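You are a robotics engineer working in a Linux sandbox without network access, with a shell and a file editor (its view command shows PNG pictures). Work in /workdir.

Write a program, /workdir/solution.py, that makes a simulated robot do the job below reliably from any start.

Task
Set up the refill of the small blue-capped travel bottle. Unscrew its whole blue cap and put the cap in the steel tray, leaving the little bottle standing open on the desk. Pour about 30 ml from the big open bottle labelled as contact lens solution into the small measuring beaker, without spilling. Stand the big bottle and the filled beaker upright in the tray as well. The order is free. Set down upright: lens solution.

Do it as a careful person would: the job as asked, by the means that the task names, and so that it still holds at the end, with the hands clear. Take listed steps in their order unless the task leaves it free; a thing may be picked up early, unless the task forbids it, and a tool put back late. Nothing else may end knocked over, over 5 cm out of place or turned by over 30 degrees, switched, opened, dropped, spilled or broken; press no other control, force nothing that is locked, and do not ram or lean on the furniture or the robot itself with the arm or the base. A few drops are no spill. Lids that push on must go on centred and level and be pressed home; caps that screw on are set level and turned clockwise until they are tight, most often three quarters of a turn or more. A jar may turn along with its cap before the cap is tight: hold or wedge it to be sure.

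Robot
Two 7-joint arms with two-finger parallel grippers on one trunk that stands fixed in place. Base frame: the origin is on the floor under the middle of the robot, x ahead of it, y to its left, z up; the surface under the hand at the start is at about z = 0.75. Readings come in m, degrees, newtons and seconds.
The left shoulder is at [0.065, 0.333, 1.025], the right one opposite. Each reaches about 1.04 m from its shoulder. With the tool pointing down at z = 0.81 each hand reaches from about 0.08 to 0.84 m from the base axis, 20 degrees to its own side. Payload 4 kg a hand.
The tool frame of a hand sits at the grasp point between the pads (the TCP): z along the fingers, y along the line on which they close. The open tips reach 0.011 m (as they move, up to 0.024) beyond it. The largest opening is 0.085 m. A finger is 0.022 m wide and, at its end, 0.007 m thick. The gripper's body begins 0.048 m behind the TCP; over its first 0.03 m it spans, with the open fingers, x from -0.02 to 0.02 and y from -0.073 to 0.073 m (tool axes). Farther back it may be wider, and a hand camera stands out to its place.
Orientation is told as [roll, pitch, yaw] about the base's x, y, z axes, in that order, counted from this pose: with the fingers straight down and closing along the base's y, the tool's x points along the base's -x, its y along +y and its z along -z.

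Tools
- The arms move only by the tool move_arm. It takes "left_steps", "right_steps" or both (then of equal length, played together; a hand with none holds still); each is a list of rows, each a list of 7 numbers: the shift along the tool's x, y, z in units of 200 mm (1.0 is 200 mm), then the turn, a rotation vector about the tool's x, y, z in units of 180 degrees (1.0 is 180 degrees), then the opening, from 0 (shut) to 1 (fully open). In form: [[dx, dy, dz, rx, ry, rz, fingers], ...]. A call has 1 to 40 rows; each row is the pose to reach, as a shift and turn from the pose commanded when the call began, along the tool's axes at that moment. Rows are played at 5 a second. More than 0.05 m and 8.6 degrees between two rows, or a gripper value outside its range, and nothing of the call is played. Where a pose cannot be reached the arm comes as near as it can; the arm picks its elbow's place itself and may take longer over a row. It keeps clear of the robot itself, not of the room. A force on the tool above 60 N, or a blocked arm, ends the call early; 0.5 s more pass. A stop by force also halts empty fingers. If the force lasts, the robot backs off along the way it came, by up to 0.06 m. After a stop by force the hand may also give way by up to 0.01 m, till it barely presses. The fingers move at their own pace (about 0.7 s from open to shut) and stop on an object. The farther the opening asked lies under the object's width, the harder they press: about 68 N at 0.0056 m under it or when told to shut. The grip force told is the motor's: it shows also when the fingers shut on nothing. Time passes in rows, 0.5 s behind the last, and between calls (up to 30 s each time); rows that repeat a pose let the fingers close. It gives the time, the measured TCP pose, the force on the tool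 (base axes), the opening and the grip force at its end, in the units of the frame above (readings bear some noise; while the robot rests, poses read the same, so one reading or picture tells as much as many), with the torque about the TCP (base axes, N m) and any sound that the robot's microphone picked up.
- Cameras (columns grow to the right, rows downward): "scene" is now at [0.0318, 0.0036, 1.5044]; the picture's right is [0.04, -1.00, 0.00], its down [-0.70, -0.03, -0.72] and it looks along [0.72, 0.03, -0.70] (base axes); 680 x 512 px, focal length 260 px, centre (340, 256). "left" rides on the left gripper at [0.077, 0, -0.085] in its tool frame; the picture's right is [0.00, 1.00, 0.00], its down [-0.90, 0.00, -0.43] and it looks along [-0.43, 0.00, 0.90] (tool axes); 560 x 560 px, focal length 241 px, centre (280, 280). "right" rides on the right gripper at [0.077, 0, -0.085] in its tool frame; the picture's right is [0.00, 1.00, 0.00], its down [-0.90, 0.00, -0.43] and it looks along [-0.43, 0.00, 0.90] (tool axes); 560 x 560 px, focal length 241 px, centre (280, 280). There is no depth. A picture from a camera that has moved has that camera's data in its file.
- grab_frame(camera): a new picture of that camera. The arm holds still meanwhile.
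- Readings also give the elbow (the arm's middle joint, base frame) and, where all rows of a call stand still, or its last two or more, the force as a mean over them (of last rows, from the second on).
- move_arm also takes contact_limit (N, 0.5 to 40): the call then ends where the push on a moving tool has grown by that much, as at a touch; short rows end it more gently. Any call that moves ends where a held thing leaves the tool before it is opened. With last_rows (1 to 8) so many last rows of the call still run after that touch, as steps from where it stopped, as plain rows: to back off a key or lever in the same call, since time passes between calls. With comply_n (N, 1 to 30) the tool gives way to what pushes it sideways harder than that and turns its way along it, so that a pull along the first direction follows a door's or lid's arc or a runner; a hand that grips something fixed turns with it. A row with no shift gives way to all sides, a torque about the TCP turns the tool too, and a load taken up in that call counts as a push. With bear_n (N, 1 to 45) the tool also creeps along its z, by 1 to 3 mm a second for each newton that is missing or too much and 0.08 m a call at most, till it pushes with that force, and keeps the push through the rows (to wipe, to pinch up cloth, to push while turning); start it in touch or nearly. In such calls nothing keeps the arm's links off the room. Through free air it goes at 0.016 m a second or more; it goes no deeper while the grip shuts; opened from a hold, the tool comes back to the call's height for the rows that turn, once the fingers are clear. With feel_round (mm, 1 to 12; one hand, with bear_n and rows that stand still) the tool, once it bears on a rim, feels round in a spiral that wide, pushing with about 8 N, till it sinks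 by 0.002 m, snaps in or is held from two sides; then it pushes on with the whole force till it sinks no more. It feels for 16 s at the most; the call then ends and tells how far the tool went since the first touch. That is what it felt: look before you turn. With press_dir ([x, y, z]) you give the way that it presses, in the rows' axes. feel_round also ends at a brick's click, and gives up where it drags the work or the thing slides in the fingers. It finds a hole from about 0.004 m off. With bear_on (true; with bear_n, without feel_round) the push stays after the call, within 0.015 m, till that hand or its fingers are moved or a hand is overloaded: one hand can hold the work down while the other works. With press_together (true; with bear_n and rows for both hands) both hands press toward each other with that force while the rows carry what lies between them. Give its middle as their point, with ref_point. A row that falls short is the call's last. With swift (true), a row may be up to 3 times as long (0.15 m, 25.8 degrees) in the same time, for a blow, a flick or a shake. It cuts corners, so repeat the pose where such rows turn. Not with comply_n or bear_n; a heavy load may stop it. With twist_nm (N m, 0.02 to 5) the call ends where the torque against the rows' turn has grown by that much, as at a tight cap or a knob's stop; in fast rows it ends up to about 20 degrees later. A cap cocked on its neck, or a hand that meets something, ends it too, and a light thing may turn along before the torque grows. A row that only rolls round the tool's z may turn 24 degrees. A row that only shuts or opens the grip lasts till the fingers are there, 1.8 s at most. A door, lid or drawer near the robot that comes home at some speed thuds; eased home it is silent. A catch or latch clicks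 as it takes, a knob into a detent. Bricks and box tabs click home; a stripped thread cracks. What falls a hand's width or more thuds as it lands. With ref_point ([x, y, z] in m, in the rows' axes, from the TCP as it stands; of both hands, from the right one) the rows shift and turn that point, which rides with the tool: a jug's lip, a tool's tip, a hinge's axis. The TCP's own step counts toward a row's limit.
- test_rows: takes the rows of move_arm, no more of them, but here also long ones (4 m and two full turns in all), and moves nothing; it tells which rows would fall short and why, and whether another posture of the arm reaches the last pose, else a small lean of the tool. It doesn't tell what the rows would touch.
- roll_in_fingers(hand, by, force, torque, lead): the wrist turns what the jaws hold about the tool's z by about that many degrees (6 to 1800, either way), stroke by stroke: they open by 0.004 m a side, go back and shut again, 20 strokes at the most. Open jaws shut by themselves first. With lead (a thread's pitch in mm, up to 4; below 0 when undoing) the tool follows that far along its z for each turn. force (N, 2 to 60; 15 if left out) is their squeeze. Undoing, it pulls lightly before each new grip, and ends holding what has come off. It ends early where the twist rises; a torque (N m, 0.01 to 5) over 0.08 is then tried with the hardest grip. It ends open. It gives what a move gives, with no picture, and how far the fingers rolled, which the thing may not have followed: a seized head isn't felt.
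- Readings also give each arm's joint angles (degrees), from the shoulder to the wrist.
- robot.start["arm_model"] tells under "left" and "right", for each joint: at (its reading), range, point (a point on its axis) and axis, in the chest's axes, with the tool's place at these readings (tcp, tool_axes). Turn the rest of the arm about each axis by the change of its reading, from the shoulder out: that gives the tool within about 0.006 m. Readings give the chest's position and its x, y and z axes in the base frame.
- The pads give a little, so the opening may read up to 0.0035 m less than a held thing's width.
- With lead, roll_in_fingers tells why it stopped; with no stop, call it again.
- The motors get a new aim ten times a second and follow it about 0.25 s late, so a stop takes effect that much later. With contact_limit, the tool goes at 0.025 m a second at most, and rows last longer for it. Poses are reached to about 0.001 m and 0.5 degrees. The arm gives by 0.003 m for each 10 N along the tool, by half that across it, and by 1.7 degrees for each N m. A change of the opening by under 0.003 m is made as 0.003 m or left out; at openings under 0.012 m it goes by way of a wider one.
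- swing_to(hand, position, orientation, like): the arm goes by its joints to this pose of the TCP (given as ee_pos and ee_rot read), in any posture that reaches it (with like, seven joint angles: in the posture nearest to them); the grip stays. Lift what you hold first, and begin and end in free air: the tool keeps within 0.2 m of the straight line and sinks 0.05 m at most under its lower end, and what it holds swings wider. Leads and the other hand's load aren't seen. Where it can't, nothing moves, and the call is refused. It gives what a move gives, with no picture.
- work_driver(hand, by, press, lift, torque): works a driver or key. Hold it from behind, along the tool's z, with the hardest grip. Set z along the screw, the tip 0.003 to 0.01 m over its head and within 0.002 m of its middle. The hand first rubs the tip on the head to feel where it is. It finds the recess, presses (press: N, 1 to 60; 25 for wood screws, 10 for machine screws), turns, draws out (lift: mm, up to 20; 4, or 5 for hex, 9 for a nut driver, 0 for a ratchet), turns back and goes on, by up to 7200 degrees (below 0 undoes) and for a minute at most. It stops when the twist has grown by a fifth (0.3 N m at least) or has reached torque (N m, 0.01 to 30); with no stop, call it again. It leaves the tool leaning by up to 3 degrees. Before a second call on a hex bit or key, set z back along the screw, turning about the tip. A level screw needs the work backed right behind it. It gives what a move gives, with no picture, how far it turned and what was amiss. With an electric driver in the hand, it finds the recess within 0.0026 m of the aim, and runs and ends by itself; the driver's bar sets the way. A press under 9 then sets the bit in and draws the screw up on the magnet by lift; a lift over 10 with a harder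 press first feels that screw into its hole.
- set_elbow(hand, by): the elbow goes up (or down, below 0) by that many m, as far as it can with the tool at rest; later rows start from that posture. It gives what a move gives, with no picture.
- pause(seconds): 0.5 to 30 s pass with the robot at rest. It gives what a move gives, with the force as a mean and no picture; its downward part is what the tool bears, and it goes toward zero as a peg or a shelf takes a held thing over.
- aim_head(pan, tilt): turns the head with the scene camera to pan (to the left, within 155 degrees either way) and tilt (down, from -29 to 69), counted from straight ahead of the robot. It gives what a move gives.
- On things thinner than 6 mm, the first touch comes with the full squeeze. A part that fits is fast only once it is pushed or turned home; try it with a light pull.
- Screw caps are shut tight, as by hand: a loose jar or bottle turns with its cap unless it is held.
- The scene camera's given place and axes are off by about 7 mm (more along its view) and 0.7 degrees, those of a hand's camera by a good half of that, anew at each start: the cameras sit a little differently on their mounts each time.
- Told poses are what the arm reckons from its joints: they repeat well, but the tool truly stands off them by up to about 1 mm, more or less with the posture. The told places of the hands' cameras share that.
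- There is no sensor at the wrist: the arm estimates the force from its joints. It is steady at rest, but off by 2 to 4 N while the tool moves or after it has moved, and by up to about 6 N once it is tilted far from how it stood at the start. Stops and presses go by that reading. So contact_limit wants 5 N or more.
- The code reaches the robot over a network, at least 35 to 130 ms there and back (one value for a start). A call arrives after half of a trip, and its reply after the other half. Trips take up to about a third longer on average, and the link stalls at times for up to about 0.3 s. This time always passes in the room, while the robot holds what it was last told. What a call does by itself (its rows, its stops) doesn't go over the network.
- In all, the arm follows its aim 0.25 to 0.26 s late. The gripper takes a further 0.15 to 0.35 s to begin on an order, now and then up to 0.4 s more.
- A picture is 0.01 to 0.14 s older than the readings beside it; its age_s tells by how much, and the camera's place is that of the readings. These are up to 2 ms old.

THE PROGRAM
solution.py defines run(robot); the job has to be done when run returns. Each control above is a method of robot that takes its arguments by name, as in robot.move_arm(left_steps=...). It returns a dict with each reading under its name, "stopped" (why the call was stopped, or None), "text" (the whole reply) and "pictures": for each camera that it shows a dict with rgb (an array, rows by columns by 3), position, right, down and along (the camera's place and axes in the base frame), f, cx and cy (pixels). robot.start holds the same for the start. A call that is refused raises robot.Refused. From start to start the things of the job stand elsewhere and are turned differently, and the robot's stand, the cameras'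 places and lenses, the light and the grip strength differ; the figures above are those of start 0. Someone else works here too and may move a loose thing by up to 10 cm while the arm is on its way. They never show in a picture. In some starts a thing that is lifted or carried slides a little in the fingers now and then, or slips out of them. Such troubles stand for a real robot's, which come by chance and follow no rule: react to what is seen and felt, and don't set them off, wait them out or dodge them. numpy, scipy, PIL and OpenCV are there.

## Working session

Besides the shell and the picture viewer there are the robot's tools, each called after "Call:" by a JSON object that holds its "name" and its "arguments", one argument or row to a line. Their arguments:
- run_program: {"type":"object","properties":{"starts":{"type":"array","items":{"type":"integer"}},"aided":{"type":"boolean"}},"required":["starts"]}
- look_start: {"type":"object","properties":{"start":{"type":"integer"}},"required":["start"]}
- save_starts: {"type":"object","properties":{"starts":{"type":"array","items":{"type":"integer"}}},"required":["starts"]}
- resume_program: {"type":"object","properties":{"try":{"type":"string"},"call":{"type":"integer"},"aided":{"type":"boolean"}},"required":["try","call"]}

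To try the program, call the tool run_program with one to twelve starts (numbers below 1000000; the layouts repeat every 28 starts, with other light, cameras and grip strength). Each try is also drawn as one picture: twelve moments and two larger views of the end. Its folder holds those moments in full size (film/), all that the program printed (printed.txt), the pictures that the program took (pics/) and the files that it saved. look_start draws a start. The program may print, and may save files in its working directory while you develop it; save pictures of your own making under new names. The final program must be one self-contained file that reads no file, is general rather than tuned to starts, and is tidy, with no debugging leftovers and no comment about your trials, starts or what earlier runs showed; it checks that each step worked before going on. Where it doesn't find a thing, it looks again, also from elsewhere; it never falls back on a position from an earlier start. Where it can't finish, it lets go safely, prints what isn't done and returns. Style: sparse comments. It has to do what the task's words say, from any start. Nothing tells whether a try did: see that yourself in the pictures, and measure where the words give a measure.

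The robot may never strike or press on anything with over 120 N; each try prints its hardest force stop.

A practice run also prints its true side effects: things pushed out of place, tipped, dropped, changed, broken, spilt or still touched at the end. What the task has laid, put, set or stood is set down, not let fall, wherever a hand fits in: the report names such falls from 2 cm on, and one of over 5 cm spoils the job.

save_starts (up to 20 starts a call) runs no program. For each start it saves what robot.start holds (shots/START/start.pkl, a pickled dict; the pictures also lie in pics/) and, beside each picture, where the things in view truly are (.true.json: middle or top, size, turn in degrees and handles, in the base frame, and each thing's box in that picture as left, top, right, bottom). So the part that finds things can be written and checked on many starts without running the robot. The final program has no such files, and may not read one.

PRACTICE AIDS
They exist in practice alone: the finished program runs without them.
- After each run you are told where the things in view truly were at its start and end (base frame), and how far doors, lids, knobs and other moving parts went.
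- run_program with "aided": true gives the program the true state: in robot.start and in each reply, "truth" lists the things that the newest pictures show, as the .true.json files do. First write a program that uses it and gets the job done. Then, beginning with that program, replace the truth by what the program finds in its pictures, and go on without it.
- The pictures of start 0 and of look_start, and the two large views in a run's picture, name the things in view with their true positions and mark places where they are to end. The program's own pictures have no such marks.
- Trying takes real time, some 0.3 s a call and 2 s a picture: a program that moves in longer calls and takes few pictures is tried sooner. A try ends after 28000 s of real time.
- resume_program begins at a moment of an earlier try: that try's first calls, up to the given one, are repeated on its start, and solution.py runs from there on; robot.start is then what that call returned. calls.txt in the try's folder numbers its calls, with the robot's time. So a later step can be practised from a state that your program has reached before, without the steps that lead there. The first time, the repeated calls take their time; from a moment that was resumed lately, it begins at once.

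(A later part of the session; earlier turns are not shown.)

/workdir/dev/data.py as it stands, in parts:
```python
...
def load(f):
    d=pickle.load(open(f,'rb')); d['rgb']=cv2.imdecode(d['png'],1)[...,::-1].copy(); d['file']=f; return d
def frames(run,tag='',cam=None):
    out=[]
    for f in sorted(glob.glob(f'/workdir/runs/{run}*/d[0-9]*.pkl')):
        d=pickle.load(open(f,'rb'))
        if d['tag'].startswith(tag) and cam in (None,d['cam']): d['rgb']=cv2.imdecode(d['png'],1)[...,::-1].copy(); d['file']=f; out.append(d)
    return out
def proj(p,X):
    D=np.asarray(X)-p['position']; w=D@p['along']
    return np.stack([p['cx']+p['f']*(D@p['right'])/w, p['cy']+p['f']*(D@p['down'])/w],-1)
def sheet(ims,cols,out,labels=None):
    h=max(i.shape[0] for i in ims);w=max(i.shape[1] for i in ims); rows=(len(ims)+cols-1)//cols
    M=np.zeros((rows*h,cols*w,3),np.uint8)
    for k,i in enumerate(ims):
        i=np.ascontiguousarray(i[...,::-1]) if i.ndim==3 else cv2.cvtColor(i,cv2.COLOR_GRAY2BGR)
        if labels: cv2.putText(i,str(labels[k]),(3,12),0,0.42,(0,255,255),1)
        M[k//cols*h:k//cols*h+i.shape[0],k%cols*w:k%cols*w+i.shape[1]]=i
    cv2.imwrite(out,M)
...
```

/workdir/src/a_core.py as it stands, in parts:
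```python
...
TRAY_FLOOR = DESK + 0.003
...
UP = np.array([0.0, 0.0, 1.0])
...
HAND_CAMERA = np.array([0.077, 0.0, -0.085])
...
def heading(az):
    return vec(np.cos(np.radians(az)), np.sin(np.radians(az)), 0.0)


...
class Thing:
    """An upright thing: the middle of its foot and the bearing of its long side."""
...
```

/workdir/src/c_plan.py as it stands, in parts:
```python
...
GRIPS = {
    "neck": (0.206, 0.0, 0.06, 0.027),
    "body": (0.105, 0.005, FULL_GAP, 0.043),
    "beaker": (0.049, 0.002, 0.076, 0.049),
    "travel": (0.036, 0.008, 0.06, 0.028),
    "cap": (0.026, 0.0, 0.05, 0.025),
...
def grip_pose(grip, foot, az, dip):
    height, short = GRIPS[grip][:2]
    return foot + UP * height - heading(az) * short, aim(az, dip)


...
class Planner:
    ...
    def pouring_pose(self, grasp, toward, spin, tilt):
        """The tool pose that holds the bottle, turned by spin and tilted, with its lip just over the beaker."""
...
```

```bash
cd /workdir; for s in 2 3 11 14; do echo == $s; cut -c1-170 runs/010_start$s/log.txt | sed 's/stopped in row \([0-9]*\).*as far along as the tool got/row\1/' | head -${N:-48}; ls -l --time-style=full-iso runs/010_start$s/d000.pkl runs/010_start$s/film.png | awk '{print $7}'; done
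```

```text
== 2
stand the big bottle in the tray 11.6 left c0.5 cl0.034 az-30 dip75
grip neck 0.0244 54.9 [-1.5, 1.8, 4.4]
  held bottle gripped [-26.5   0.6 101. ] tilt 0 z 0.75 0.0244
  held bottle lifted [-26.4   1.1 100.5] tilt 0 z 0.787 0.0244
  held bottle carried [-27.9   0.5 101.4] tilt 0 z 0.787 0.0244
down row5 [-0.
  moved bottle [-0.002 -0.001  0.   ]
stand the beaker in the tray 60.4 left c0.9 cl0.031 az-13 dip55
grip beaker 0.0476 26.8 [-0.7, 0.1, 0.9]
  held beaker gripped [-9.   0.5 15.9] tilt 0 z 0.75 0.0476
  held beaker lifted [-8.9  0.  16.7] tilt 0 z 0.792 0.0476
  held beaker carried [-9.2  0.7 15.6] tilt 0 z 0.792 0.0476
down row7 [-0.
unscrew the cap 113.6 left c2.2 cl0.036 az-20 dip19
grip travel 0.028 54.4 [-1.4, 1.7, -0.1]
  held travel gripped [5.2 0.4 6.5] tilt 0 z 0.75 0.028
  held travel lifted [5.4 0.1 6.6] tilt 0 z 0.791 0.028
unscrew 0.8978619316909884 0.0687813758510254
  held travel station [5.  0.  6.4] tilt 0 z 0.794 0.028
  held travel round cap [5.9 0.1 6.2] tilt 0 z 0.794 0.028
roll 197.4 the arm has no room for the strokes -164.0 0.0236 [0.4781 0.1277 0.884 ] [-0.4, 0.4, -130.4] [0.4784 0.1378 0.8333]
  held travel loose [6.  0.8 6.2] tilt 0 z 0.796 0.028
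  held travel trouble [ 5.8 -0.1  6.4] tilt 1 z 0.8 0.028
  held cap trouble [ 2.8  0.  12.4] tilt 1 z 0.865 0.0236
  held travel back [5.7 0.8 6.1] tilt 0 z 0.79 0.028
down row7 [-0.
  held travel trouble [-95.6   1.  160.2] tilt 0 z 0.75 0.0604
  held travel trouble [168.1 329.3 268.7] tilt 0 z 0.75 0.0452
unscrew the cap 249.5 left c2.2 cl0.036 az-21 dip19
grip travel 0.028 54.6 [-2.2, 1.9, 0.3]
  held travel gripped [5.8 0.7 6.3] tilt 0 z 0.75 0.028
  held travel lifted [6.5 0.8 6.8] tilt 0 z 0.792 0.028
unscrew 0.8966119316909883 0.07029272571579727
  held travel station [6.9 0.5 6.2] tilt 0 z 0.794 0.028
  held travel round cap [6.9 0.6 6.3] tilt 0 z 0.794 0.028
roll 342.5 the arm has no room for the strokes -172.0 0.0228 [0.4751 0.1246 0.8838] [0.2, -0.1, -131.3] [0.478  0.1381 0.8335]
  held travel loose [6.9 0.4 6.3] tilt 0 z 0.797 0.028
  held travel trouble [6.6 0.7 6.8] tilt 0 z 0.801 0.028
  held cap trouble [ 6.2 -0.4  9.6] tilt 0 z 0.868 0.0228
  held travel back [7.  1.2 6.5] tilt 1 z 0.791 0.028
down row9 [ 0.
  held travel trouble [-91.2   0.9 159.8] tilt 0 z 0.75 0.0604
  held travel trouble [177.8 326.6 269.2] tilt 0 z 0.75 0.0448
unscrew the cap 394.1 left c2.2 cl0.036 az-21 dip19
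grip travel 0.028 54.1 [-2.2, 1.8, 2.4]
  held travel gripped [6.5 0.6 6. ] tilt 0 z 0.75 0.028
  held travel lifted [7.4 1.  5.7] tilt 0 z 0.792 0.028
unscrew 0.8963619316909883 0.06983387568669626
04:41:24.255399434
00:00:00.000000000
== 3
stand the big bottle in the tray 11.8 right c0.7 cl0.113 az10 dip90
grip neck 0.0244 51.3 [-0.7, 0.3, 4.8]
  held bottle gripped [ -1.9  -0.  102.6] tilt 0 z 0.75 0.0244
  held travel trouble [ -0.7  -7.9 582.1] tilt 0 z 0.75 0.0851
  held travel trouble [ 313.6 -327.3  202.6] tilt 0 z 0.75 0.0
stand the big bottle in the tray 51.3 right c0.7 cl0.113 az10 dip90
grip neck 0.0244 52.3 [0.3, 0.7, 4.5]
  held bottle gripped [ -0.9  -0.1 102.7] tilt 0 z 0.75 0.0244
  held bottle lifted [ -0.8  -0.1 102.5] tilt 1 z 0.789 0.0244
  held bottle carried [ -1.4   0.1 109.9] tilt 0 z 0.783 0.0244
down row5 [ 0
  moved bottle [-0.002 -0.001  0.   ]
stand the beaker in the tray 95.0 left c0.9 cl0.046 az-34 dip55
grip beaker 0.0488 40.0 [-0.1, -0.2, -1.1]
  held beaker gripped [-8.   1.1 16.7] tilt 0 z 0.75 0.0488
  held beaker lifted [-7.5  0.5 16.1] tilt 0 z 0.791 0.0488
  held beaker carried [-7.9  0.7 16.2] tilt 1 z 0.792 0.0488
down row7 [ 0.
  moved beaker [ 0.    -0.002  0.   ]
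unscrew the cap 137.5 left c2.6 cl0.036 az-13 dip19
grip travel 0.0281 52.1 [1.0, -1.2, 1.1]
  held travel gripped [6.4 0.2 6.7] tilt 0 z 0.75 0.0281
  held travel lifted [6.6 0.1 7.1] tilt 0 z 0.792 0.0281
unscrew 0.5801308192973357 0.03966396822479558
  held travel station [7.2 0.5 7.4] tilt 20 z 0.789 0.0281
  held travel round cap [7.2 0.5 7.4] tilt 20 z 0.789 0.0281
roll 206.6 None -180.0 0.0361 [0.5259 0.2017 0.8785] [10.0, -16.9, 68.8] [0.5208 0.2264 0.8335]
roll 232.3 None -180.0 0.0347 [0.5264 0.2002 0.8809] [10.4, -17.2, 68.7] [0.5211 0.2253 0.835 ]
roll 242.1 it has come off its thread and is still held -150.0 0.0232 [0.5254 0.1961 0.8857] [-17.6, 10.0, -141.5] [0.5211 0.2251 0.8349]
  held travel loose [ 7.3 -0.1  7.4] tilt 20 z 0.792 0.0281
  held travel off [ 7.3 -0.   7.6] tilt 20 z 0.792 0.0281
  held travel back [6.1 0.1 6.6] tilt 1 z 0.791 0.0281
down row8 [0.0
  held travel trouble [ 6.3  0.1 28.4] tilt 0 z 0.75 0.0605
  held travel trouble [225.6 287.4  98. ] tilt 0 z 0.75 0.0232
04:41:24.167399434
00:00:00.000000000
== 11
stand the big bottle in the tray 15.6 right c0.9 cl0.029 az22 dip58
grip neck 0.0244 57.4 [1.6, 2.7, 1.1]
  held bottle gripped [-56.2   0.5  87.6] tilt 0 z 0.75 0.0244
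  held bottle lifted [-56.7   0.2  87.5] tilt 0 z 0.788 0.0244
  held bottle carried [-56.6   0.3  87.4] tilt 1 z 0.788 0.0244
down row6 [ 0
  moved bottle [-0.001 -0.002  0.   ]
stand the beaker in the tray 61.4 left c3.0 cl0.019 az-38 dip43
grip beaker 0.0481 35.1 [0.7, 2.7, 1.9]
  held beaker gripped [-11.4  -0.2  14.5] tilt 1 z 0.75 0.0481
  held beaker lifted [-11.5  -0.2  13.9] tilt 1 z 0.831 0.0481
  held beaker carried [-11.4  -0.   13.3] tilt 1 z 0.829 0.0481
down row8 [-0.
unscrew the cap 113.7 left c2.1 cl0.033 az-51 dip19
grip travel 0.0281 57.5 [0.6, 3.4, 2.0]
  held travel gripped [6.7 0.1 7. ] tilt 0 z 0.75 0.0281
  held travel lifted [ 6.7 -0.3  6. ] tilt 0 z 0.792 0.0281
unscrew 0.5846899655369425 0.06972756280370042
  held travel station [8.  0.7 6.6] tilt 0 z 0.795 0.0281
  held travel round cap [7.7 0.7 5.7] tilt 0 z 0.795 0.0281
roll 213.2 the arm has no room for the strokes -172.0 0.0248 [0.5181 0.0006 0.8834] [-0.3, -0.2, -128.8] [0.5186 0.0107 0.8338]
  held travel loose [7.8 0.1 6.7] tilt 0 z 0.799 0.0281
  held travel trouble [ 7.1 -0.2  6. ] tilt 1 z 0.803 0.0281
  held cap trouble [ 2.3 -0.5  9.9] tilt 1 z 0.868 0.0244
  held travel back [6.2 0.2 6. ] tilt 0 z 0.792 0.0281
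down row9 [ 0.
unscrew the cap 253.6 left c2.1 cl0.033 az-51 dip19
grip travel 0.0281 57.6 [0.5, 2.8, 1.3]
  held travel gripped [ 6.2 -0.1  6.6] tilt 0 z 0.75 0.0281
  held travel lifted [6.9 0.1 6.2] tilt 0 z 0.791 0.0281
unscrew 0.5866899655369424 0.06977147319127594
  held travel station [6.5 0.8 6.7] tilt 0 z 0.796 0.0281
  held travel round cap [6.4 0.8 6.7] tilt 0 z 0.796 0.0281
roll 343.1 the arm has no room for the strokes -173.0 0.0244 [0.5184 0.0017 0.8845] [0.1, 0.3, -129.1] [0.5187 0.0117 0.8356]
  held travel loose [7.  0.2 6.9] tilt 2 z 0.799 0.0281
  held travel trouble [7.3 0.2 6.2] tilt 2 z 0.804 0.0281
  held cap trouble [1.7 0.8 8.2] tilt 2 z 0.871 0.0244
  held travel back [6.6 0.7 6.7] tilt 3 z 0.791 0.0281
down row8 [ 0.
unscrew the cap 382.9 left c2.1 cl0.034 az-51 dip19
grip travel 0.0281 57.4 [1.0, 2.4, 1.2]
  held travel gripped [ 7.2 -0.   6. ] tilt 0 z 0.751 0.0281
  held travel lifted [ 7.2 -0.1  6. ] tilt 1 z 0.792 0.0281
unscrew 0.5859399655369425 0.06992718658338436
  held travel station [7.9 0.1 5.7] tilt 0 z 0.797 0.0281
  held travel round cap [7.9 0.1 5.7] tilt 0 z 0.797 0.0281
roll 435.8 it has come off its thread and is still held -160.0 0.0248 [0.5193 0.0019 0.8879] [-0.2, 0.2, -130.3] [0.519  0.0108 0.8313]
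  held travel loose [7.9 0.4 5.6] tilt 0 z 0.797 0.0281
04:41:28.051399434
00:00:00.000000000
== 14
stand the big bottle in the tray 11.2 right c3.4 cl0.018 az12 dip42
grip neck 0.0248 59.9 [0.9, -0.7, 2.6]
  held bottle gripped [-75.4   0.1  68. ] tilt 0 z 0.75 0.0248
  held bottle lifted [-75.7   0.   68.1] tilt 0 z 0.827 0.0248
  held bottle carried [-75.    0.5  67.9] tilt 0 z 0.828 0.0248
down row7 [0.
stand the beaker in the tray 69.7 left c4.4 cl0.006 az-30 dip55
grip beaker 0.0489 34.9 [-0.9, 0.4, -1.7]
  held beaker gripped [-8.5 -0.1 16. ] tilt 0 z 0.75 0.0489
  held beaker lifted [-8.4  0.2 16. ] tilt 0 z 0.792 0.0489
  held beaker carried [-8.5 -0.  16.1] tilt 0 z 0.791 0.0489
down row8 [ 0.
unscrew the cap 115.2 left c2.5 cl0.031 az-18 dip19
grip travel 0.0281 59.7 [-1.1, 0.8, -1.4]
  held travel gripped [ 5.9 -0.1  6.5] tilt 0 z 0.75 0.0281
  held travel lifted [6.7 0.7 6.4] tilt 1 z 0.791 0.0281
unscrew 0.8058587189276492 0.03352347734427403
  held travel station [6.2 0.2 6.6] tilt 1 z 0.842 0.0281
  held travel round cap [6.2 0.1 6.5] tilt 1 z 0.842 0.0281
roll 174.7 None -180.0 0.0367 [ 0.586  -0.0099  0.9309] [-1.0, -0.2, -109.8] [ 0.5839 -0.0021  0.8791]
  held travel trouble [6.4 0.5 7.3] tilt 4 z 0.842 0.0281
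  held cap trouble [ 2.1 -1.4 11.8] tilt 4 z 0.908 0.0367
  held travel back [6.6 0.6 6.1] tilt 5 z 0.791 0.0275
down None [ 0.0004 -0.0001  0.0007] [-1.5, -0.2, 6.5] 0.0273
  moved travel [-0.002  0.001  0.   ]
unscrew the cap 222.5 left c2.5 cl0.031 az-18 dip19
grip travel 0.0273 59.9 [0.3, -0.5, -2.0]
  held travel gripped [ 5.8 -0.2  6. ] tilt 0 z 0.75 0.0273
  held travel lifted [6.2 0.7 5.4] tilt 0 z 0.792 0.0273
unscrew 0.8091087189276491 0.03352347734427403
  held travel station [5.8 0.6 2.3] tilt 2 z 0.842 0.0273
  held travel round cap [5.8 0.6 2.3] tilt 2 z 0.842 0.0273
roll 281.6 None -180.0 0.0373 [ 0.5855 -0.0065  0.9326] [0.8, 0.1, -110.2] [ 0.5833 -0.002   0.8797]
roll 299.6 None -180.0 0.0348 [ 0.5817 -0.0132  0.9359] [2.4, 0.2, -109.1] [ 0.583  -0.0023  0.8807]
  held travel trouble [ 5.6 -0.2  3.2] tilt 3 z 0.844 0.0273
  held cap trouble [-5.5  0.7 12.1] tilt 3 z 0.912 0.0348
  held travel back [6.4 0.1 2.7] tilt 4 z 0.791 0.0273
down None [0.0007 0.0005 0.0002] [-2.2, 0.0, 6.2] 0.0273
  moved travel [-0.005  0.002  0.   ]
unscrew the cap 348.4 left c2.5 cl0.031 az-18 dip19
grip travel 0.0273 59.6 [-0.3, -0.7, -1.2]
  held travel gripped [6.1 0.  6.4] tilt 0 z 0.75 0.0273
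  held travel lifted [6.7 0.7 5.8] tilt 0 z 0.792 0.0273
unscrew 0.8088587189276493 0.03352347734427403
  held travel station [ 6.5 -0.1  6. ] tilt 0 z 0.843 0.0273
  held travel round cap [ 6.4 -0.1  6.1] tilt 0 z 0.843 0.0273
roll 406.9 None -180.0 0.0343 [ 0.5848 -0.0098  0.9324] [-0.1, 0.1, -110.1] [ 0.5835 -0.0015  0.879 ]
roll 425.9 None -180.0 0.0348 [ 0.5871 -0.0063  0.9343] [-0.5, 0.2, -110.9] [ 0.5836 -0.0021  0.8795]
04:41:22.621228052
00:00:00.000000000
```

```bash
cd /workdir; python3 - <<'EOF'
import pickle,glob,numpy as np
for run in ('010_start3','010_start2','010_start14'):
  print(run)
  for f in sorted(glob.glob(f'runs/{run}/d*.pkl'))[:52]:
    d=pickle.load(open(f,'rb')); s=d['state']
    if 'travel' in d['tag'] or 'cap' in d['tag']: print(f[-8:-4],d['tag'][:22].ljust(22),s['time_s'],s['left_ee_pos'],np.round(s['left_joint angles']).astype(int),s['left_wrist_force'],np.round(s['right_joint angles']).astype(int),[ (k,v) for k,v in s.items() if k not in d['state'] or 'reach' in k or 'short' in k])
print(s.keys())
EOF
tail -22 runs/010_start3/calls.txt
```

```text
010_start3
d006 held travel trouble    41.5 [0.47, 0.3281, 1.1631] [-26 -12   1 116 -50  52  76] [0.5, 0.2, 1.5] [10 40  0 58  0 83  1] []
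d007 held travel trouble    41.5 [0.47, 0.3281, 1.1631] [-26 -12   1 116 -50  52  76] [0.5, 0.2, 1.5] [10 40  0 58  0 83  1] []
d029 look travel            148.7 [0.7598, 0.1757, 0.8251] [ 12  60   0 109   0 -60   0] [1.1, -0.2, 0.8] [-25 -12   2 116 -50  52  76] []
d030 look travel            149.9 [0.816, 0.1622, 0.8059] [ 12  65   0  96   1 -52   0] [0.8, -1.3, -0.5] [-25 -12   2 116 -50  52  76] []
d031 held travel gripped    155.4 [0.8709, 0.1501, 0.7861] [ 12  70   0  83   1 -44   0] [1.0, -1.2, 1.1] [-25 -12   2 116 -50  52  76] []
d032 held travel lifted     156.9 [0.8714, 0.1501, 0.8281] [ 12  65   0  85   1 -41   0] [1.9, 0.4, -0.2] [-25 -12   2 116 -50  52  76] []
d033 held travel station    176.0 [0.5207, 0.2272, 0.832] [-12  47  10 108 111 -64 -26] [-0.5, -0.5, 0.8] [  20   61  -66   48 -139  -78    8] []
d034 over cap               176.0 [0.5207, 0.2272, 0.832] [-12  47  10 108 111 -64 -26] [-0.5, -0.5, 0.8] [  20   61  -66   48 -139  -78    8] []
d035 held travel round cap  180.8 [0.5207, 0.2272, 0.832] [-12  47  10 108 111 -64 -26] [-0.4, -0.5, 0.8] [  22   68  -63   50 -136  -69    6] []
d036 held travel loose      242.1 [0.5211, 0.2251, 0.8349] [-11  47   9 108 111 -64 -27] [-0.6, -2.1, 1.2] [  20   75  -85   52 -115  -78  149] []
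d037 held travel off        244.6 [0.5211, 0.2253, 0.835] [-12  47   9 108 111 -64 -27] [-0.6, -1.5, 1.3] [  18   72  -86   50 -117  -82  151] []
d038 held travel back       250.3 [0.871, 0.1489, 0.8274] [  7  66  -8  85  -1 -41   8] [-0.3, -0.5, 0.9] [  19   72  -86   50 -117  -81  151] []
d039 held travel trouble    261.3 [0.8508, 0.1545, 0.7932] [-21  94 -68  87  -4 -50  77] [1.6, -0.1, 1.4] [  19   72  -86   50 -117  -81  151] [('left hand out of reach, approached as far as the arm can', 'row 1 (row 1: the arm would meet the other arm; short by 0.019 m and 0.0 degrees)')]
d040 held travel trouble    261.3 [0.8508, 0.1545, 0.7932] [-21  94 -68  87  -4 -50  77] [1.6, -0.1, 1.4] [  19   72  -86   50 -117  -81  151] [('left hand out of reach, approached as far as the arm can', 'row 1 (row 1: the arm would meet the other arm; short by 0.019 m and 0.0 degrees)')]
010_start2
d021 look travel            125.0 [0.7247, 0.0875, 0.8242] [ 20  60   0 111   1 -61   0] [-1.7, 2.3, -0.8] [-27 -12   0 116 -50  52  76] []
d022 look travel            126.3 [0.7779, 0.0672, 0.8065] [ 20  64   0  98   1 -53   0] [-2.0, 2.4, 0.8] [-27 -12   0 116 -50  52  76] []
d023 held travel gripped    131.9 [0.8318, 0.0472, 0.7872] [ 20  70   0  85   2 -46   0] [-1.4, 1.7, -0.1] [-27 -12   0 116 -50  52  76] []
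d024 held travel lifted     133.4 [0.8315, 0.0479, 0.8281] [ 20  64   0  87   1 -42   0] [-0.8, 1.2, 1.1] [-27 -12   0 116 -50  52  76] []
d025 held travel station    152.2 [0.4787, 0.1376, 0.8314] [-12  58   4 118  95 -75  -4] [-3.4, 1.3, -1.7] [  37   50  -31   45 -157  -89   11] []
d026 over cap               152.2 [0.4787, 0.1376, 0.8314] [-12  58   4 118  95 -75  -4] [-3.4, 1.3, -1.7] [  37   50  -31   45 -157  -89   11] []
d027 held travel round cap  157.2 [0.4788, 0.1377, 0.8314] [-12  58   4 118  95 -75  -4] [-3.2, 1.3, -1.8] [  35   54  -31   57 -154  -75    8] []
d028 held travel loose      197.4 [0.4784, 0.1378, 0.8333] [-12  58   4 118  95 -75  -4] [-4.8, 1.6, -0.1] [  25   64  -66   58 -124  -85  154] []
d029 held travel trouble    198.8 [0.4785, 0.1368, 0.8365] [-12  58   4 118  95 -76  -4] [-2.6, 3.9, -0.3] [  25   64  -66   58 -125  -85  154] []
d030 held cap trouble       198.8 [0.4785, 0.1368, 0.8365] [-12  58   4 118  95 -76  -4] [-2.6, 3.9, -0.3] [  25   64  -66   58 -125  -85  154] []
d031 held travel back       209.1 [0.8321, 0.0474, 0.8276] [ 10  66 -18  86  -3 -43  19] [-2.1, 0.8, 2.2] [  34   56  -67   30 -126 -108  166] []
d032 look travel            216.4 [0.7777, 0.0679, 0.806] [  8  67 -19  98  -1 -54  19] [-1.1, 3.1, -0.8] [  34   56  -68   30 -126 -108  166] []
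d033 held travel trouble    222.9 [0.725, 0.0877, 0.9319] [ -19  109 -110  112  -16  -78  122] [-2.1, 1.8, -0.5] [  34   56  -68   30 -126 -108  166] [('left hand out of reach, approached as far as the arm can', 'row 1 (row 1: the arm would meet the other arm; short by 0.025 m and 0.0 degrees)')]
d034 held travel trouble    222.9 [0.725, 0.0877, 0.9319] [ -19  109 -110  112  -16  -78  122] [-2.1, 1.8, -0.5] [  34   56  -68   30 -126 -108  166] [('left hand out of reach, approached as far as the arm can', 'row 1 (row 1: the arm would meet the other arm; short by 0.025 m and 0.0 degrees)')]
d038 look travel            260.9 [0.7235, 0.0874, 0.8252] [ 19  60   0 111   2 -62   0] [-1.4, 0.7, 1.6] [-26 -12   2 116 -50  52  76] [('left hand out of reach, approached as far as the arm can', 'row 1 (row 1: the arm would meet the other arm; short by 0.029 m and 0.0 degrees)')]
d039 look travel            262.1 [0.7786, 0.0667, 0.8054] [ 20  64   0  98   1 -54   0] [-0.6, 1.3, 1.7] [-26 -12   2 116 -50  52  76] [('left hand out of reach, approached as far as the arm can', 'row 1 (row 1: the arm would meet the other arm; short by 0.029 m and 0.0 degrees)')]
d040 held travel gripped    267.8 [0.8309, 0.0474, 0.7865] [ 20  70   0  85   1 -46   0] [-2.2, 1.9, 0.3] [-26 -12   2 116 -50  52  76] [('left hand out of reach, approached as far as the arm can', 'row 1 (row 1: the arm would meet the other arm; short by 0.029 m and 0.0 degrees)')]
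d041 held travel lifted     269.2 [0.8303, 0.0468, 0.8281] [ 20  64   0  87   1 -43   0] [-1.9, 2.6, -0.3] [-26 -12   2 116 -50  52  76] [('left hand out of reach, approached as far as the arm can', 'row 1 (row 1: the arm would meet the other arm; short by 0.029 m and 0.0 degrees)')]
d042 held travel station    287.1 [0.4791, 0.1381, 0.8305] [-12  58   4 118  95 -75  -4] [-0.6, 2.2, -0.9] [  37   50  -30   45 -158  -89   12] [('left hand out of reach, approached as far as the arm can', 'row 1 (row 1: the arm would meet the other arm; short by 0.029 m and 0.0 degrees)')]
d043 over cap               287.1 [0.4791, 0.1381, 0.8305] [-12  58   4 118  95 -75  -4] [-0.6, 2.2, -0.9] [  37   50  -30   45 -158  -89   12] [('left hand out of reach, approached as far as the arm can', 'row 1 (row 1: the arm would meet the other arm; short by 0.029 m and 0.0 degrees)')]
d044 held travel round cap  292.1 [0.4792, 0.1382, 0.8305] [-12  58   4 118  95 -75  -4] [-0.7, 2.2, -0.8] [  35   54  -30   57 -155  -74    9] [('left hand out of reach, approached as far as the arm can', 'row 1 (row 1: the arm would meet the other arm; short by 0.029 m and 0.0 degrees)')]
d045 held travel loose      342.5 [0.478, 0.1381, 0.8335] [-12  58   4 118  95 -75  -4] [-4.5, 3.0, -1.0] [  25   64  -66   59 -124  -85  152] [('left hand out of reach, approached as far as the arm can', 'row 1 (row 1: the arm would meet the other arm; short by 0.029 m and 0.0 degrees)')]
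d046 held travel trouble    343.9 [0.4782, 0.1375, 0.8369] [-12  58   4 118  95 -75  -4] [-0.9, 3.2, 1.5] [  25   64  -66   58 -124  -86  152] [('left hand out of reach, approached as far as the arm can', 'row 1 (row 1: the arm would meet the other arm; short by 0.029 m and 0.0 degrees)')]
d047 held cap trouble       343.9 [0.4782, 0.1375, 0.8369] [-12  58   4 118  95 -75  -4] [-0.9, 3.2, 1.5] [  25   64  -66   58 -124  -86  152] [('left hand out of reach, approached as far as the arm can', 'row 1 (row 1: the arm would meet the other arm; short by 0.029 m and 0.0 degrees)')]
d048 held travel back       353.9 [0.8305, 0.0471, 0.8275] [ 10  66 -17  87  -2 -43  18] [-0.7, 0.8, 1.6] [  34   56  -68   32 -126 -108  164] [('left hand out of reach, approached as far as the arm can', 'row 1 (row 1: the arm would meet the other arm; short by 0.029 m and 0.0 degrees)')]
d049 look travel            362.0 [0.7768, 0.0671, 0.8063] [  7  67 -19  98  -1 -54  19] [-1.4, 2.4, 0.2] [  34   56  -68   32 -126 -108  164] [('left hand out of reach, approached as far as the arm can', 'row 1 (row 1: the arm would meet the other arm; short by 0.029 m and 0.0 degrees)')]
d050 held travel trouble    368.0 [0.7248, 0.0863, 0.9285] [-22  98 -97 111 -18 -73 107] [-3.2, 2.7, 1.0] [  34   56  -68   32 -126 -108  164] [('left hand out of reach, approached as far as the arm can', 'row 1 (row 1: the arm would meet the other arm; short by 0.026 m and 0.0 degrees)')]
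d051 held travel trouble    368.0 [0.7248, 0.0863, 0.9285] [-22  98 -97 111 -18 -73 107] [-3.2, 2.7, 1.0] [  34   56  -68   32 -126 -108  164] [('left hand out of reach, approached as far as the arm can', 'row 1 (row 1: the arm would meet the other arm; short by 0.026 m and 0.0 degrees)')]
010_start14
d021 look travel            127.1 [0.8278, 0.0821, 0.8249] [-12  81 -55  89  -7 -49  61] [0.1, 1.0, -0.5] [-22 -12   4 116 -49  51  75] []
d022 look travel            128.5 [0.8818, 0.0653, 0.8053] [ -7  85 -54  75  -8 -40  62] [-0.8, 1.5, -1.7] [-22 -12   4 116 -49  51  75] []
d023 held travel gripped    134.2 [0.9363, 0.0484, 0.7865] [ -2  89 -53  58 -10 -30  64] [-1.1, 0.8, -1.4] [-22 -12   4 116 -49  51  75] []
d024 held travel lifted     135.8 [0.9363, 0.0472, 0.8278] [ -2  84 -51  60 -16 -29  65] [-1.1, 0.4, -1.1] [-22 -12   4 116 -49  51  75] []
d025 held travel station    156.9 [0.5837, -0.0019, 0.8782] [-33  88 -76  99  21  14  72] [-0.4, 0.8, -3.3] [  32   46    1   40    0   94 -141] []
d026 over cap               156.9 [0.5837, -0.0019, 0.8782] [-33  88 -76  99  21  14  72] [-0.4, 0.8, -3.3] [  32   46    1   40    0   94 -141] []
d027 held travel round cap  161.9 [0.5837, -0.002, 0.8782] [-33  88 -76  99  21  14  72] [-0.6, 0.3, -3.2] [  32   47    1   56   -1   77 -140] []
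d028 held travel trouble    182.2 [0.5839, -0.0021, 0.8793] [-33  88 -76  99  21  14  72] [0.1, 0.3, -3.1] [  10   80 -113   54   95  114  175] [('right hand out of reach, approached as far as the arm can', 'row 1 (row 1: joint 7 at its end (1 is at the shoulder); short by 0.001 m and 4.0 degrees)')]
d029 held cap trouble       182.2 [0.5839, -0.0021, 0.8793] [-33  88 -76  99  21  14  72] [0.1, 0.3, -3.1] [  10   80 -113   54   95  114  175] [('right hand out of reach, approached as far as the arm can', 'row 1 (row 1: joint 7 at its end (1 is at the shoulder); short by 0.001 m and 4.0 degrees)')]
d030 held travel back       190.5 [0.9367, 0.048, 0.8278] [ -1  83 -50  60 -15 -29  63] [-0.6, -0.1, -0.5] [  12   78 -116   52   97  118  176] [('right hand out of reach, approached as far as the arm can', 'row 1 (row 1: joint 6, 7 at its end (1 is at the shoulder); short by 0.01 m and 0.0 degrees)')]
d031 look travel            200.1 [0.8823, 0.0658, 0.8049] [ -7  84 -52  75  -8 -40  59] [0.4, 0.8, -2.2] [  12   78 -116   52   97  118  176] [('right hand out of reach, approached as far as the arm can', 'row 1 (row 1: joint 6, 7 at its end (1 is at the shoulder); short by 0.01 m and 0.0 degrees)')]
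d035 look travel            234.0 [0.8277, 0.0839, 0.8252] [-12  81 -56  89  -8 -50  61] [-0.9, 0.7, -0.6] [-26 -12   1 116 -50  52  76] [('right hand out of reach, approached as far as the arm can', 'row 1 (row 1: joint 6, 7 at its end (1 is at the shoulder); short by 0.01 m and 0.0 degrees)')]
d036 look travel            235.2 [0.8803, 0.0671, 0.8056] [ -8  85 -55  75  -7 -41  62] [0.8, -0.2, -1.2] [-26 -12   1 116 -50  52  76] [('right hand out of reach, approached as far as the arm can', 'row 1 (row 1: joint 6, 7 at its end (1 is at the shoulder); short by 0.01 m and 0.0 degrees)')]
d037 held travel gripped    241.0 [0.9348, 0.0482, 0.7865] [ -2  88 -52  58 -10 -30  63] [0.3, -0.5, -2.0] [-26 -12   1 116 -50  52  76] [('right hand out of reach, approached as far as the arm can', 'row 1 (row 1: joint 6, 7 at its end (1 is at the shoulder); short by 0.01 m and 0.0 degrees)')]
d038 held travel lifted     242.6 [0.9345, 0.0489, 0.8279] [ -2  84 -53  61 -15 -30  66] [-0.4, 0.1, -1.2] [-26 -12   1 116 -50  52  76] [('right hand out of reach, approached as far as the arm can', 'row 1 (row 1: joint 6, 7 at its end (1 is at the shoulder); short by 0.01 m and 0.0 degrees)')]
d039 held travel station    262.7 [0.5829, -0.0019, 0.8783] [-33  88 -76  99  22  14  71] [0.0, 0.5, -3.0] [  32   46    3   41   -2   94 -140] [('right hand out of reach, approached as far as the arm can', 'row 1 (row 1: joint 6, 7 at its end (1 is at the shoulder); short by 0.01 m and 0.0 degrees)')]
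d040 over cap               262.7 [0.5829, -0.0019, 0.8783] [-33  88 -76  99  22  14  71] [0.0, 0.5, -3.0] [  32   46    3   41   -2   94 -140] [('right hand out of reach, approached as far as the arm can', 'row 1 (row 1: joint 6, 7 at its end (1 is at the shoulder); short by 0.01 m and 0.0 degrees)')]
d041 held travel round cap  267.7 [0.5829, -0.0019, 0.8783] [-33  88 -76  99  22  14  71] [0.0, 0.5, -3.0] [  32   47    1   56   -1   77 -141] [('right hand out of reach, approached as far as the arm can', 'row 1 (row 1: joint 6, 7 at its end (1 is at the shoulder); short by 0.01 m and 0.0 degrees)')]
d042 held travel trouble    307.0 [0.583, -0.0023, 0.8807] [-33  88 -77  99  22  14  72] [0.4, -0.1, -3.1] [   9   78 -108   56   90  112  175] [('right hand out of reach, approached as far as the arm can', 'row 1 (row 1: joint 7 at its end (1 is at the shoulder); short by 0.001 m and 4.0 degrees)')]
d043 held cap trouble       307.0 [0.583, -0.0023, 0.8807] [-33  88 -77  99  22  14  72] [0.4, -0.1, -3.1] [   9   78 -108   56   90  112  175] [('right hand out of reach, approached as far as the arm can', 'row 1 (row 1: joint 7 at its end (1 is at the shoulder); short by 0.001 m and 4.0 degrees)')]
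d044 held travel back       315.5 [0.9346, 0.0475, 0.8278] [ -1  83 -50  60 -14 -30  62] [-0.6, 1.3, -1.9] [  11   78 -116   54   96  118  175] [('right hand out of reach, approached as far as the arm can', 'row 1 (row 1: joint 6, 7 at its end (1 is at the shoulder); short by 0.01 m and 0.0 degrees)')]
d045 look travel            324.9 [0.8811, 0.0665, 0.8053] [ -6  83 -51  75  -7 -40  57] [-0.3, 0.4, -2.6] [  11   78 -116   54   96  118  175] [('right hand out of reach, approached as far as the arm can', 'row 1 (row 1: joint 6, 7 at its end (1 is at the shoulder); short by 0.01 m and 0.0 degrees)')]
d049 look travel            360.1 [0.8228, 0.0865, 0.8254] [-13  81 -56  90  -7 -50  61] [-0.5, 1.0, -1.4] [-27 -12   0 116 -50  53  76] [('right hand out of reach, approached as far as the arm can', 'row 1 (row 1: joint 6, 7 at its end (1 is at the shoulder); short by 0.01 m and 0.0 degrees)')]
d050 look travel            361.4 [0.8749, 0.0678, 0.8051] [ -8  85 -55  77  -7 -42  62] [-0.1, 0.4, -1.1] [-27 -12   0 116 -50  53  76] [('right hand out of reach, approached as far as the arm can', 'row 1 (row 1: joint 6, 7 at its end (1 is at the shoulder); short by 0.01 m and 0.0 degrees)')]
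d051 held travel gripped    366.9 [0.9294, 0.0515, 0.7863] [ -2  89 -53  60  -8 -32  62] [-0.3, -0.7, -1.2] [-27 -12   0 116 -50  53  76] [('right hand out of reach, approached as far as the arm can', 'row 1 (row 1: joint 6, 7 at its end (1 is at the shoulder); short by 0.01 m and 0.0 degrees)')]
dict_keys(['stopped', 'time_s', 'left_ee_pos', 'left_ee_rot', 'left_wrist_force', 'left_moment', 'left_finger_gap', 'left_finger_force', 'left_joint angles', 'left_elbow', 'right_ee_pos', 'right_ee_rot', 'right_wrist_force', 'right_moment', 'right_finger_gap', 'right_finger_force', 'right_joint angles', 'right_elbow', 'chest position', 'chest axes', 'head pan, tilt', 'left_mean force', 'right_mean force', "right joints allow a turn about the tool's z of", 'stopped in row 7 (right hand)', "left joints allow a turn about the tool's z of", 'stopped in row 8 (left hand)', 'fingers rolled', 'strokes', 'right hand out of reach, approached as far as the arm can'])
121 255.7 s move_arm
122 257.5 s move_arm
123 260.5 s move_arm
124 261.3 s move_arm
125 261.4 s grab_frame
126 261.5 s grab_frame
127 263.7 s move_arm
128 265.1 s move_arm
129 266.2 s move_arm
130 267.8 s move_arm
131 269.2 s move_arm
132 272.3 s move_arm
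133 275.1 s swing_to
134 277.2 s swing_to
135 279.6 s swing_to
136 281.9 s swing_to
137 285.3 s swing_to
138 288.5 s swing_to
139 291.8 s swing_to
140 291.8 s grab_frame
141 291.9 s grab_frame
142 292.1 s grab_frame
```

```bash
cd /workdir; python3 - <<'EOF'
import sys; sys.path.insert(0,'/workdir/dev')
from data import *
fr=frames('009','held bottle','left')+frames('009','look bottle','left')
ims=[]
for d in fr:
    im=d['rgb'].copy(); c=np.array(d['truth']['measuring beaker']['centre'])
    for z in (-0.031,0.031):
        for a in np.linspace(0,6.28,30):
            u,v=proj(d,c+[.025*np.cos(a),.025*np.sin(a),z]); cv2.circle(im,(int(u),int(v)),1,(0,255,0),-1)
    ims.append(im)
sheet(ims,3,'/workdir/v/a.png',[d['tag'] for d in fr])
EOF
```

```text
(no output)
```

View /workdir/v/a.png

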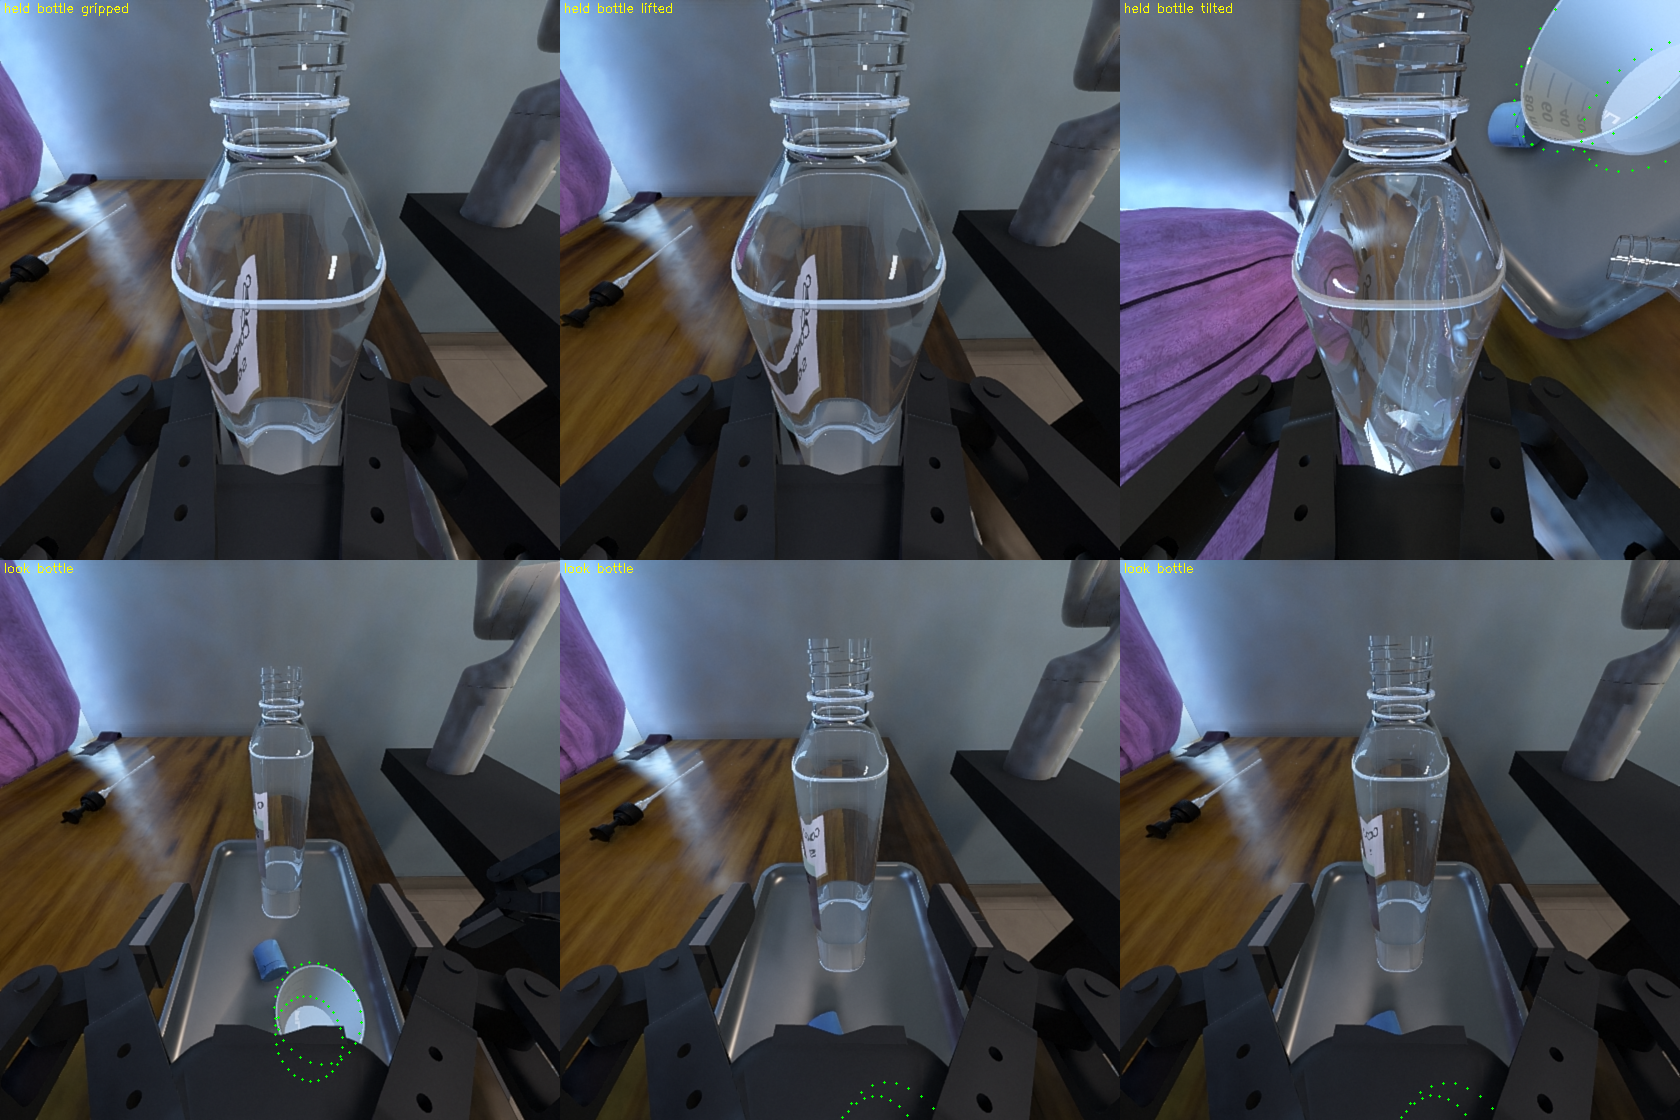

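```bash
cd /workdir; cat > /tmp/t.py <<'EOF'
exec(open('/workdir/src/a_core.py').read()); exec(open('/workdir/src/c_plan.py').read())
np.set_printoptions(precision=0,suppress=True,linewidth=200)
class S: pass
j=Planner.__new__(Planner); j.things={'bottle':Thing('bottle',(0,0,TRAY_FLOOR),90),'beaker':Thing('beaker',(0,0.14,TRAY_FLOOR))}
RC=np.array([[0,1,0],[-.902,0,-.431],[-.431,0,.902]])
for gz in (0.125,0.14,0.15):
 for dip in (5,14,22):
  for side in (30,45,60):
    GRIPS['body']=(gz,0.008,.085,.043); g=grip_pose('body',j.things['bottle'].foot,-90,dip); out=[]
    for tilt in (80,92):
      p,R=j.pouring_pose(g,-90-side,0,tilt); cam=p+R@HAND_CAMERA; b=j.things['beaker'].foot
      def pr(X): D=(X-cam)@R@RC.T; return 280+241*D[...,:2]/D[...,2:]
      ring=b+np.array([heading(a)*.025+UP*.062 for a in range(0,360,10)]); uv=pr(ring)
      d=b+UP*.025-cam
      mouth=g[0]*0; m=p+R@((j.things['bottle'].foot+UP*.212-g[0])@g[1])
      out.append('rim %s..%s elev %.0f dist %.3f mouth %s'%(uv.min(0),uv.max(0),np.degrees(np.arctan2(-d[2],np.hypot(*d[:2]))),np.linalg.norm(d),pr(m)))
    print(gz,dip,side,*out)
EOF
python3 /tmp/t.py
```

```text
0.125 5 30 rim [293.  65.]..[398. 187.] elev 73 dist 0.173 mouth [280. 127.] rim [260.  -0.]..[391. 175.] elev 72 dist 0.145 mouth [280. 127.]
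0.125 5 45 rim [323.  58.]..[436. 190.] elev 67 dist 0.166 mouth [280. 127.] rim [283.  -9.]..[410. 177.] elev 64 dist 0.139 mouth [280. 127.]
0.125 5 60 rim [354.  47.]..[478. 195.] elev 60 dist 0.155 mouth [280. 127.] rim [306. -22.]..[425. 179.] elev 55 dist 0.131 mouth [280. 127.]
0.125 14 30 rim [295.  22.]..[420. 174.] elev 76 dist 0.160 mouth [280. 124.] rim [256. -60.]..[419. 168.] elev 74 dist 0.131 mouth [280. 124.]
0.125 14 45 rim [330.  15.]..[468. 180.] elev 70 dist 0.154 mouth [280. 124.] rim [284. -70.]..[445. 172.] elev 66 dist 0.125 mouth [280. 124.]
0.125 14 60 rim [365.   5.]..[525. 190.] elev 64 dist 0.144 mouth [280. 124.] rim [311. -86.]..[468. 178.] elev 58 dist 0.117 mouth [280. 124.]
0.125 22 30 rim [297. -27.]..[448. 164.] elev 79 dist 0.148 mouth [280. 130.] rim [ 250. -133.]..[456. 165.] elev 75 dist 0.118 mouth [280. 130.]
0.125 22 45 rim [338. -32.]..[510. 174.] elev 73 dist 0.142 mouth [280. 130.] rim [ 284. -146.]..[495. 173.] elev 68 dist 0.113 mouth [280. 130.]
0.125 22 60 rim [377. -39.]..[586. 190.] elev 68 dist 0.134 mouth [280. 130.] rim [ 317. -167.]..[535. 184.] elev 61 dist 0.106 mouth [280. 130.]
0.14 5 30 rim [292. 107.]..[390. 216.] elev 75 dist 0.174 mouth [280. 180.] rim [261.  65.]..[381. 211.] elev 72 dist 0.145 mouth [280. 180.]
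0.14 5 45 rim [321. 104.]..[424. 221.] elev 68 dist 0.167 mouth [280. 180.] rim [283.  61.]..[397. 215.] elev 64 dist 0.139 mouth [280. 180.]
0.14 5 60 rim [350. 100.]..[460. 229.] elev 62 dist 0.157 mouth [280. 180.] rim [304.  55.]..[408. 219.] elev 55 dist 0.130 mouth [280. 180.]
0.14 14 30 rim [294.  77.]..[406. 206.] elev 77 dist 0.162 mouth [280. 185.] rim [258.  33.]..[399. 208.] elev 72 dist 0.132 mouth [280. 185.]
0.14 14 45 rim [326.  77.]..[447. 214.] elev 71 dist 0.156 mouth [280. 185.] rim [283.  30.]..[419. 214.] elev 65 dist 0.126 mouth [280. 185.]
0.14 14 60 rim [358.  76.]..[492. 227.] elev 65 dist 0.147 mouth [280. 185.] rim [308.  26.]..[435. 222.] elev 57 dist 0.118 mouth [280. 185.]
0.14 22 30 rim [295.  46.]..[425. 198.] elev 78 dist 0.151 mouth [280. 196.] rim [255.   1.]..[422. 207.] elev 71 dist 0.119 mouth [280. 196.]
0.14 22 45 rim [331.  49.]..[474. 210.] elev 73 dist 0.145 mouth [280. 196.] rim [284.   0.]..[448. 217.] elev 65 dist 0.114 mouth [280. 196.]
0.14 22 60 rim [366.  53.]..[529. 228.] elev 68 dist 0.138 mouth [280. 196.] rim [312.  -1.]..[469. 231.] elev 59 dist 0.108 mouth [280. 196.]
0.15 5 30 rim [292. 132.]..[385. 234.] elev 76 dist 0.176 mouth [280. 210.] rim [262. 101.]..[375. 233.] elev 71 dist 0.145 mouth [280. 210.]
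0.15 5 45 rim [319. 132.]..[417. 240.] elev 69 dist 0.168 mouth [280. 210.] rim [283.  99.]..[389. 237.] elev 63 dist 0.139 mouth [280. 210.]
0.15 5 60 rim [347. 131.]..[450. 249.] elev 62 dist 0.158 mouth [280. 210.] rim [303.  97.]..[399. 243.] elev 54 dist 0.131 mouth [280. 210.]
0.15 14 30 rim [293. 108.]..[398. 224.] elev 77 dist 0.165 mouth [280. 217.] rim [260.  80.]..[389. 230.] elev 70 dist 0.133 mouth [280. 217.]
0.15 14 45 rim [324. 110.]..[435. 233.] elev 71 dist 0.158 mouth [280. 217.] rim [283.  80.]..[406. 237.] elev 63 dist 0.127 mouth [280. 217.]
0.15 14 60 rim [354. 113.]..[474. 248.] elev 64 dist 0.149 mouth [280. 217.] rim [306.  80.]..[419. 247.] elev 56 dist 0.120 mouth [280. 217.]
0.15 22 30 rim [294.  85.]..[413. 217.] elev 76 dist 0.154 mouth [280. 228.] rim [257.  62.]..[405. 230.] elev 68 dist 0.122 mouth [280. 228.]
0.15 22 45 rim [328.  90.]..[456. 230.] elev 71 dist 0.148 mouth [280. 228.] rim [283.  64.]..[426. 241.] elev 62 dist 0.117 mouth [280. 228.]
0.15 22 60 rim [360.  98.]..[501. 249.] elev 66 dist 0.141 mouth [280. 228.] rim [309.  68.]..[441. 256.] elev 56 dist 0.110 mouth [280. 228.]
```

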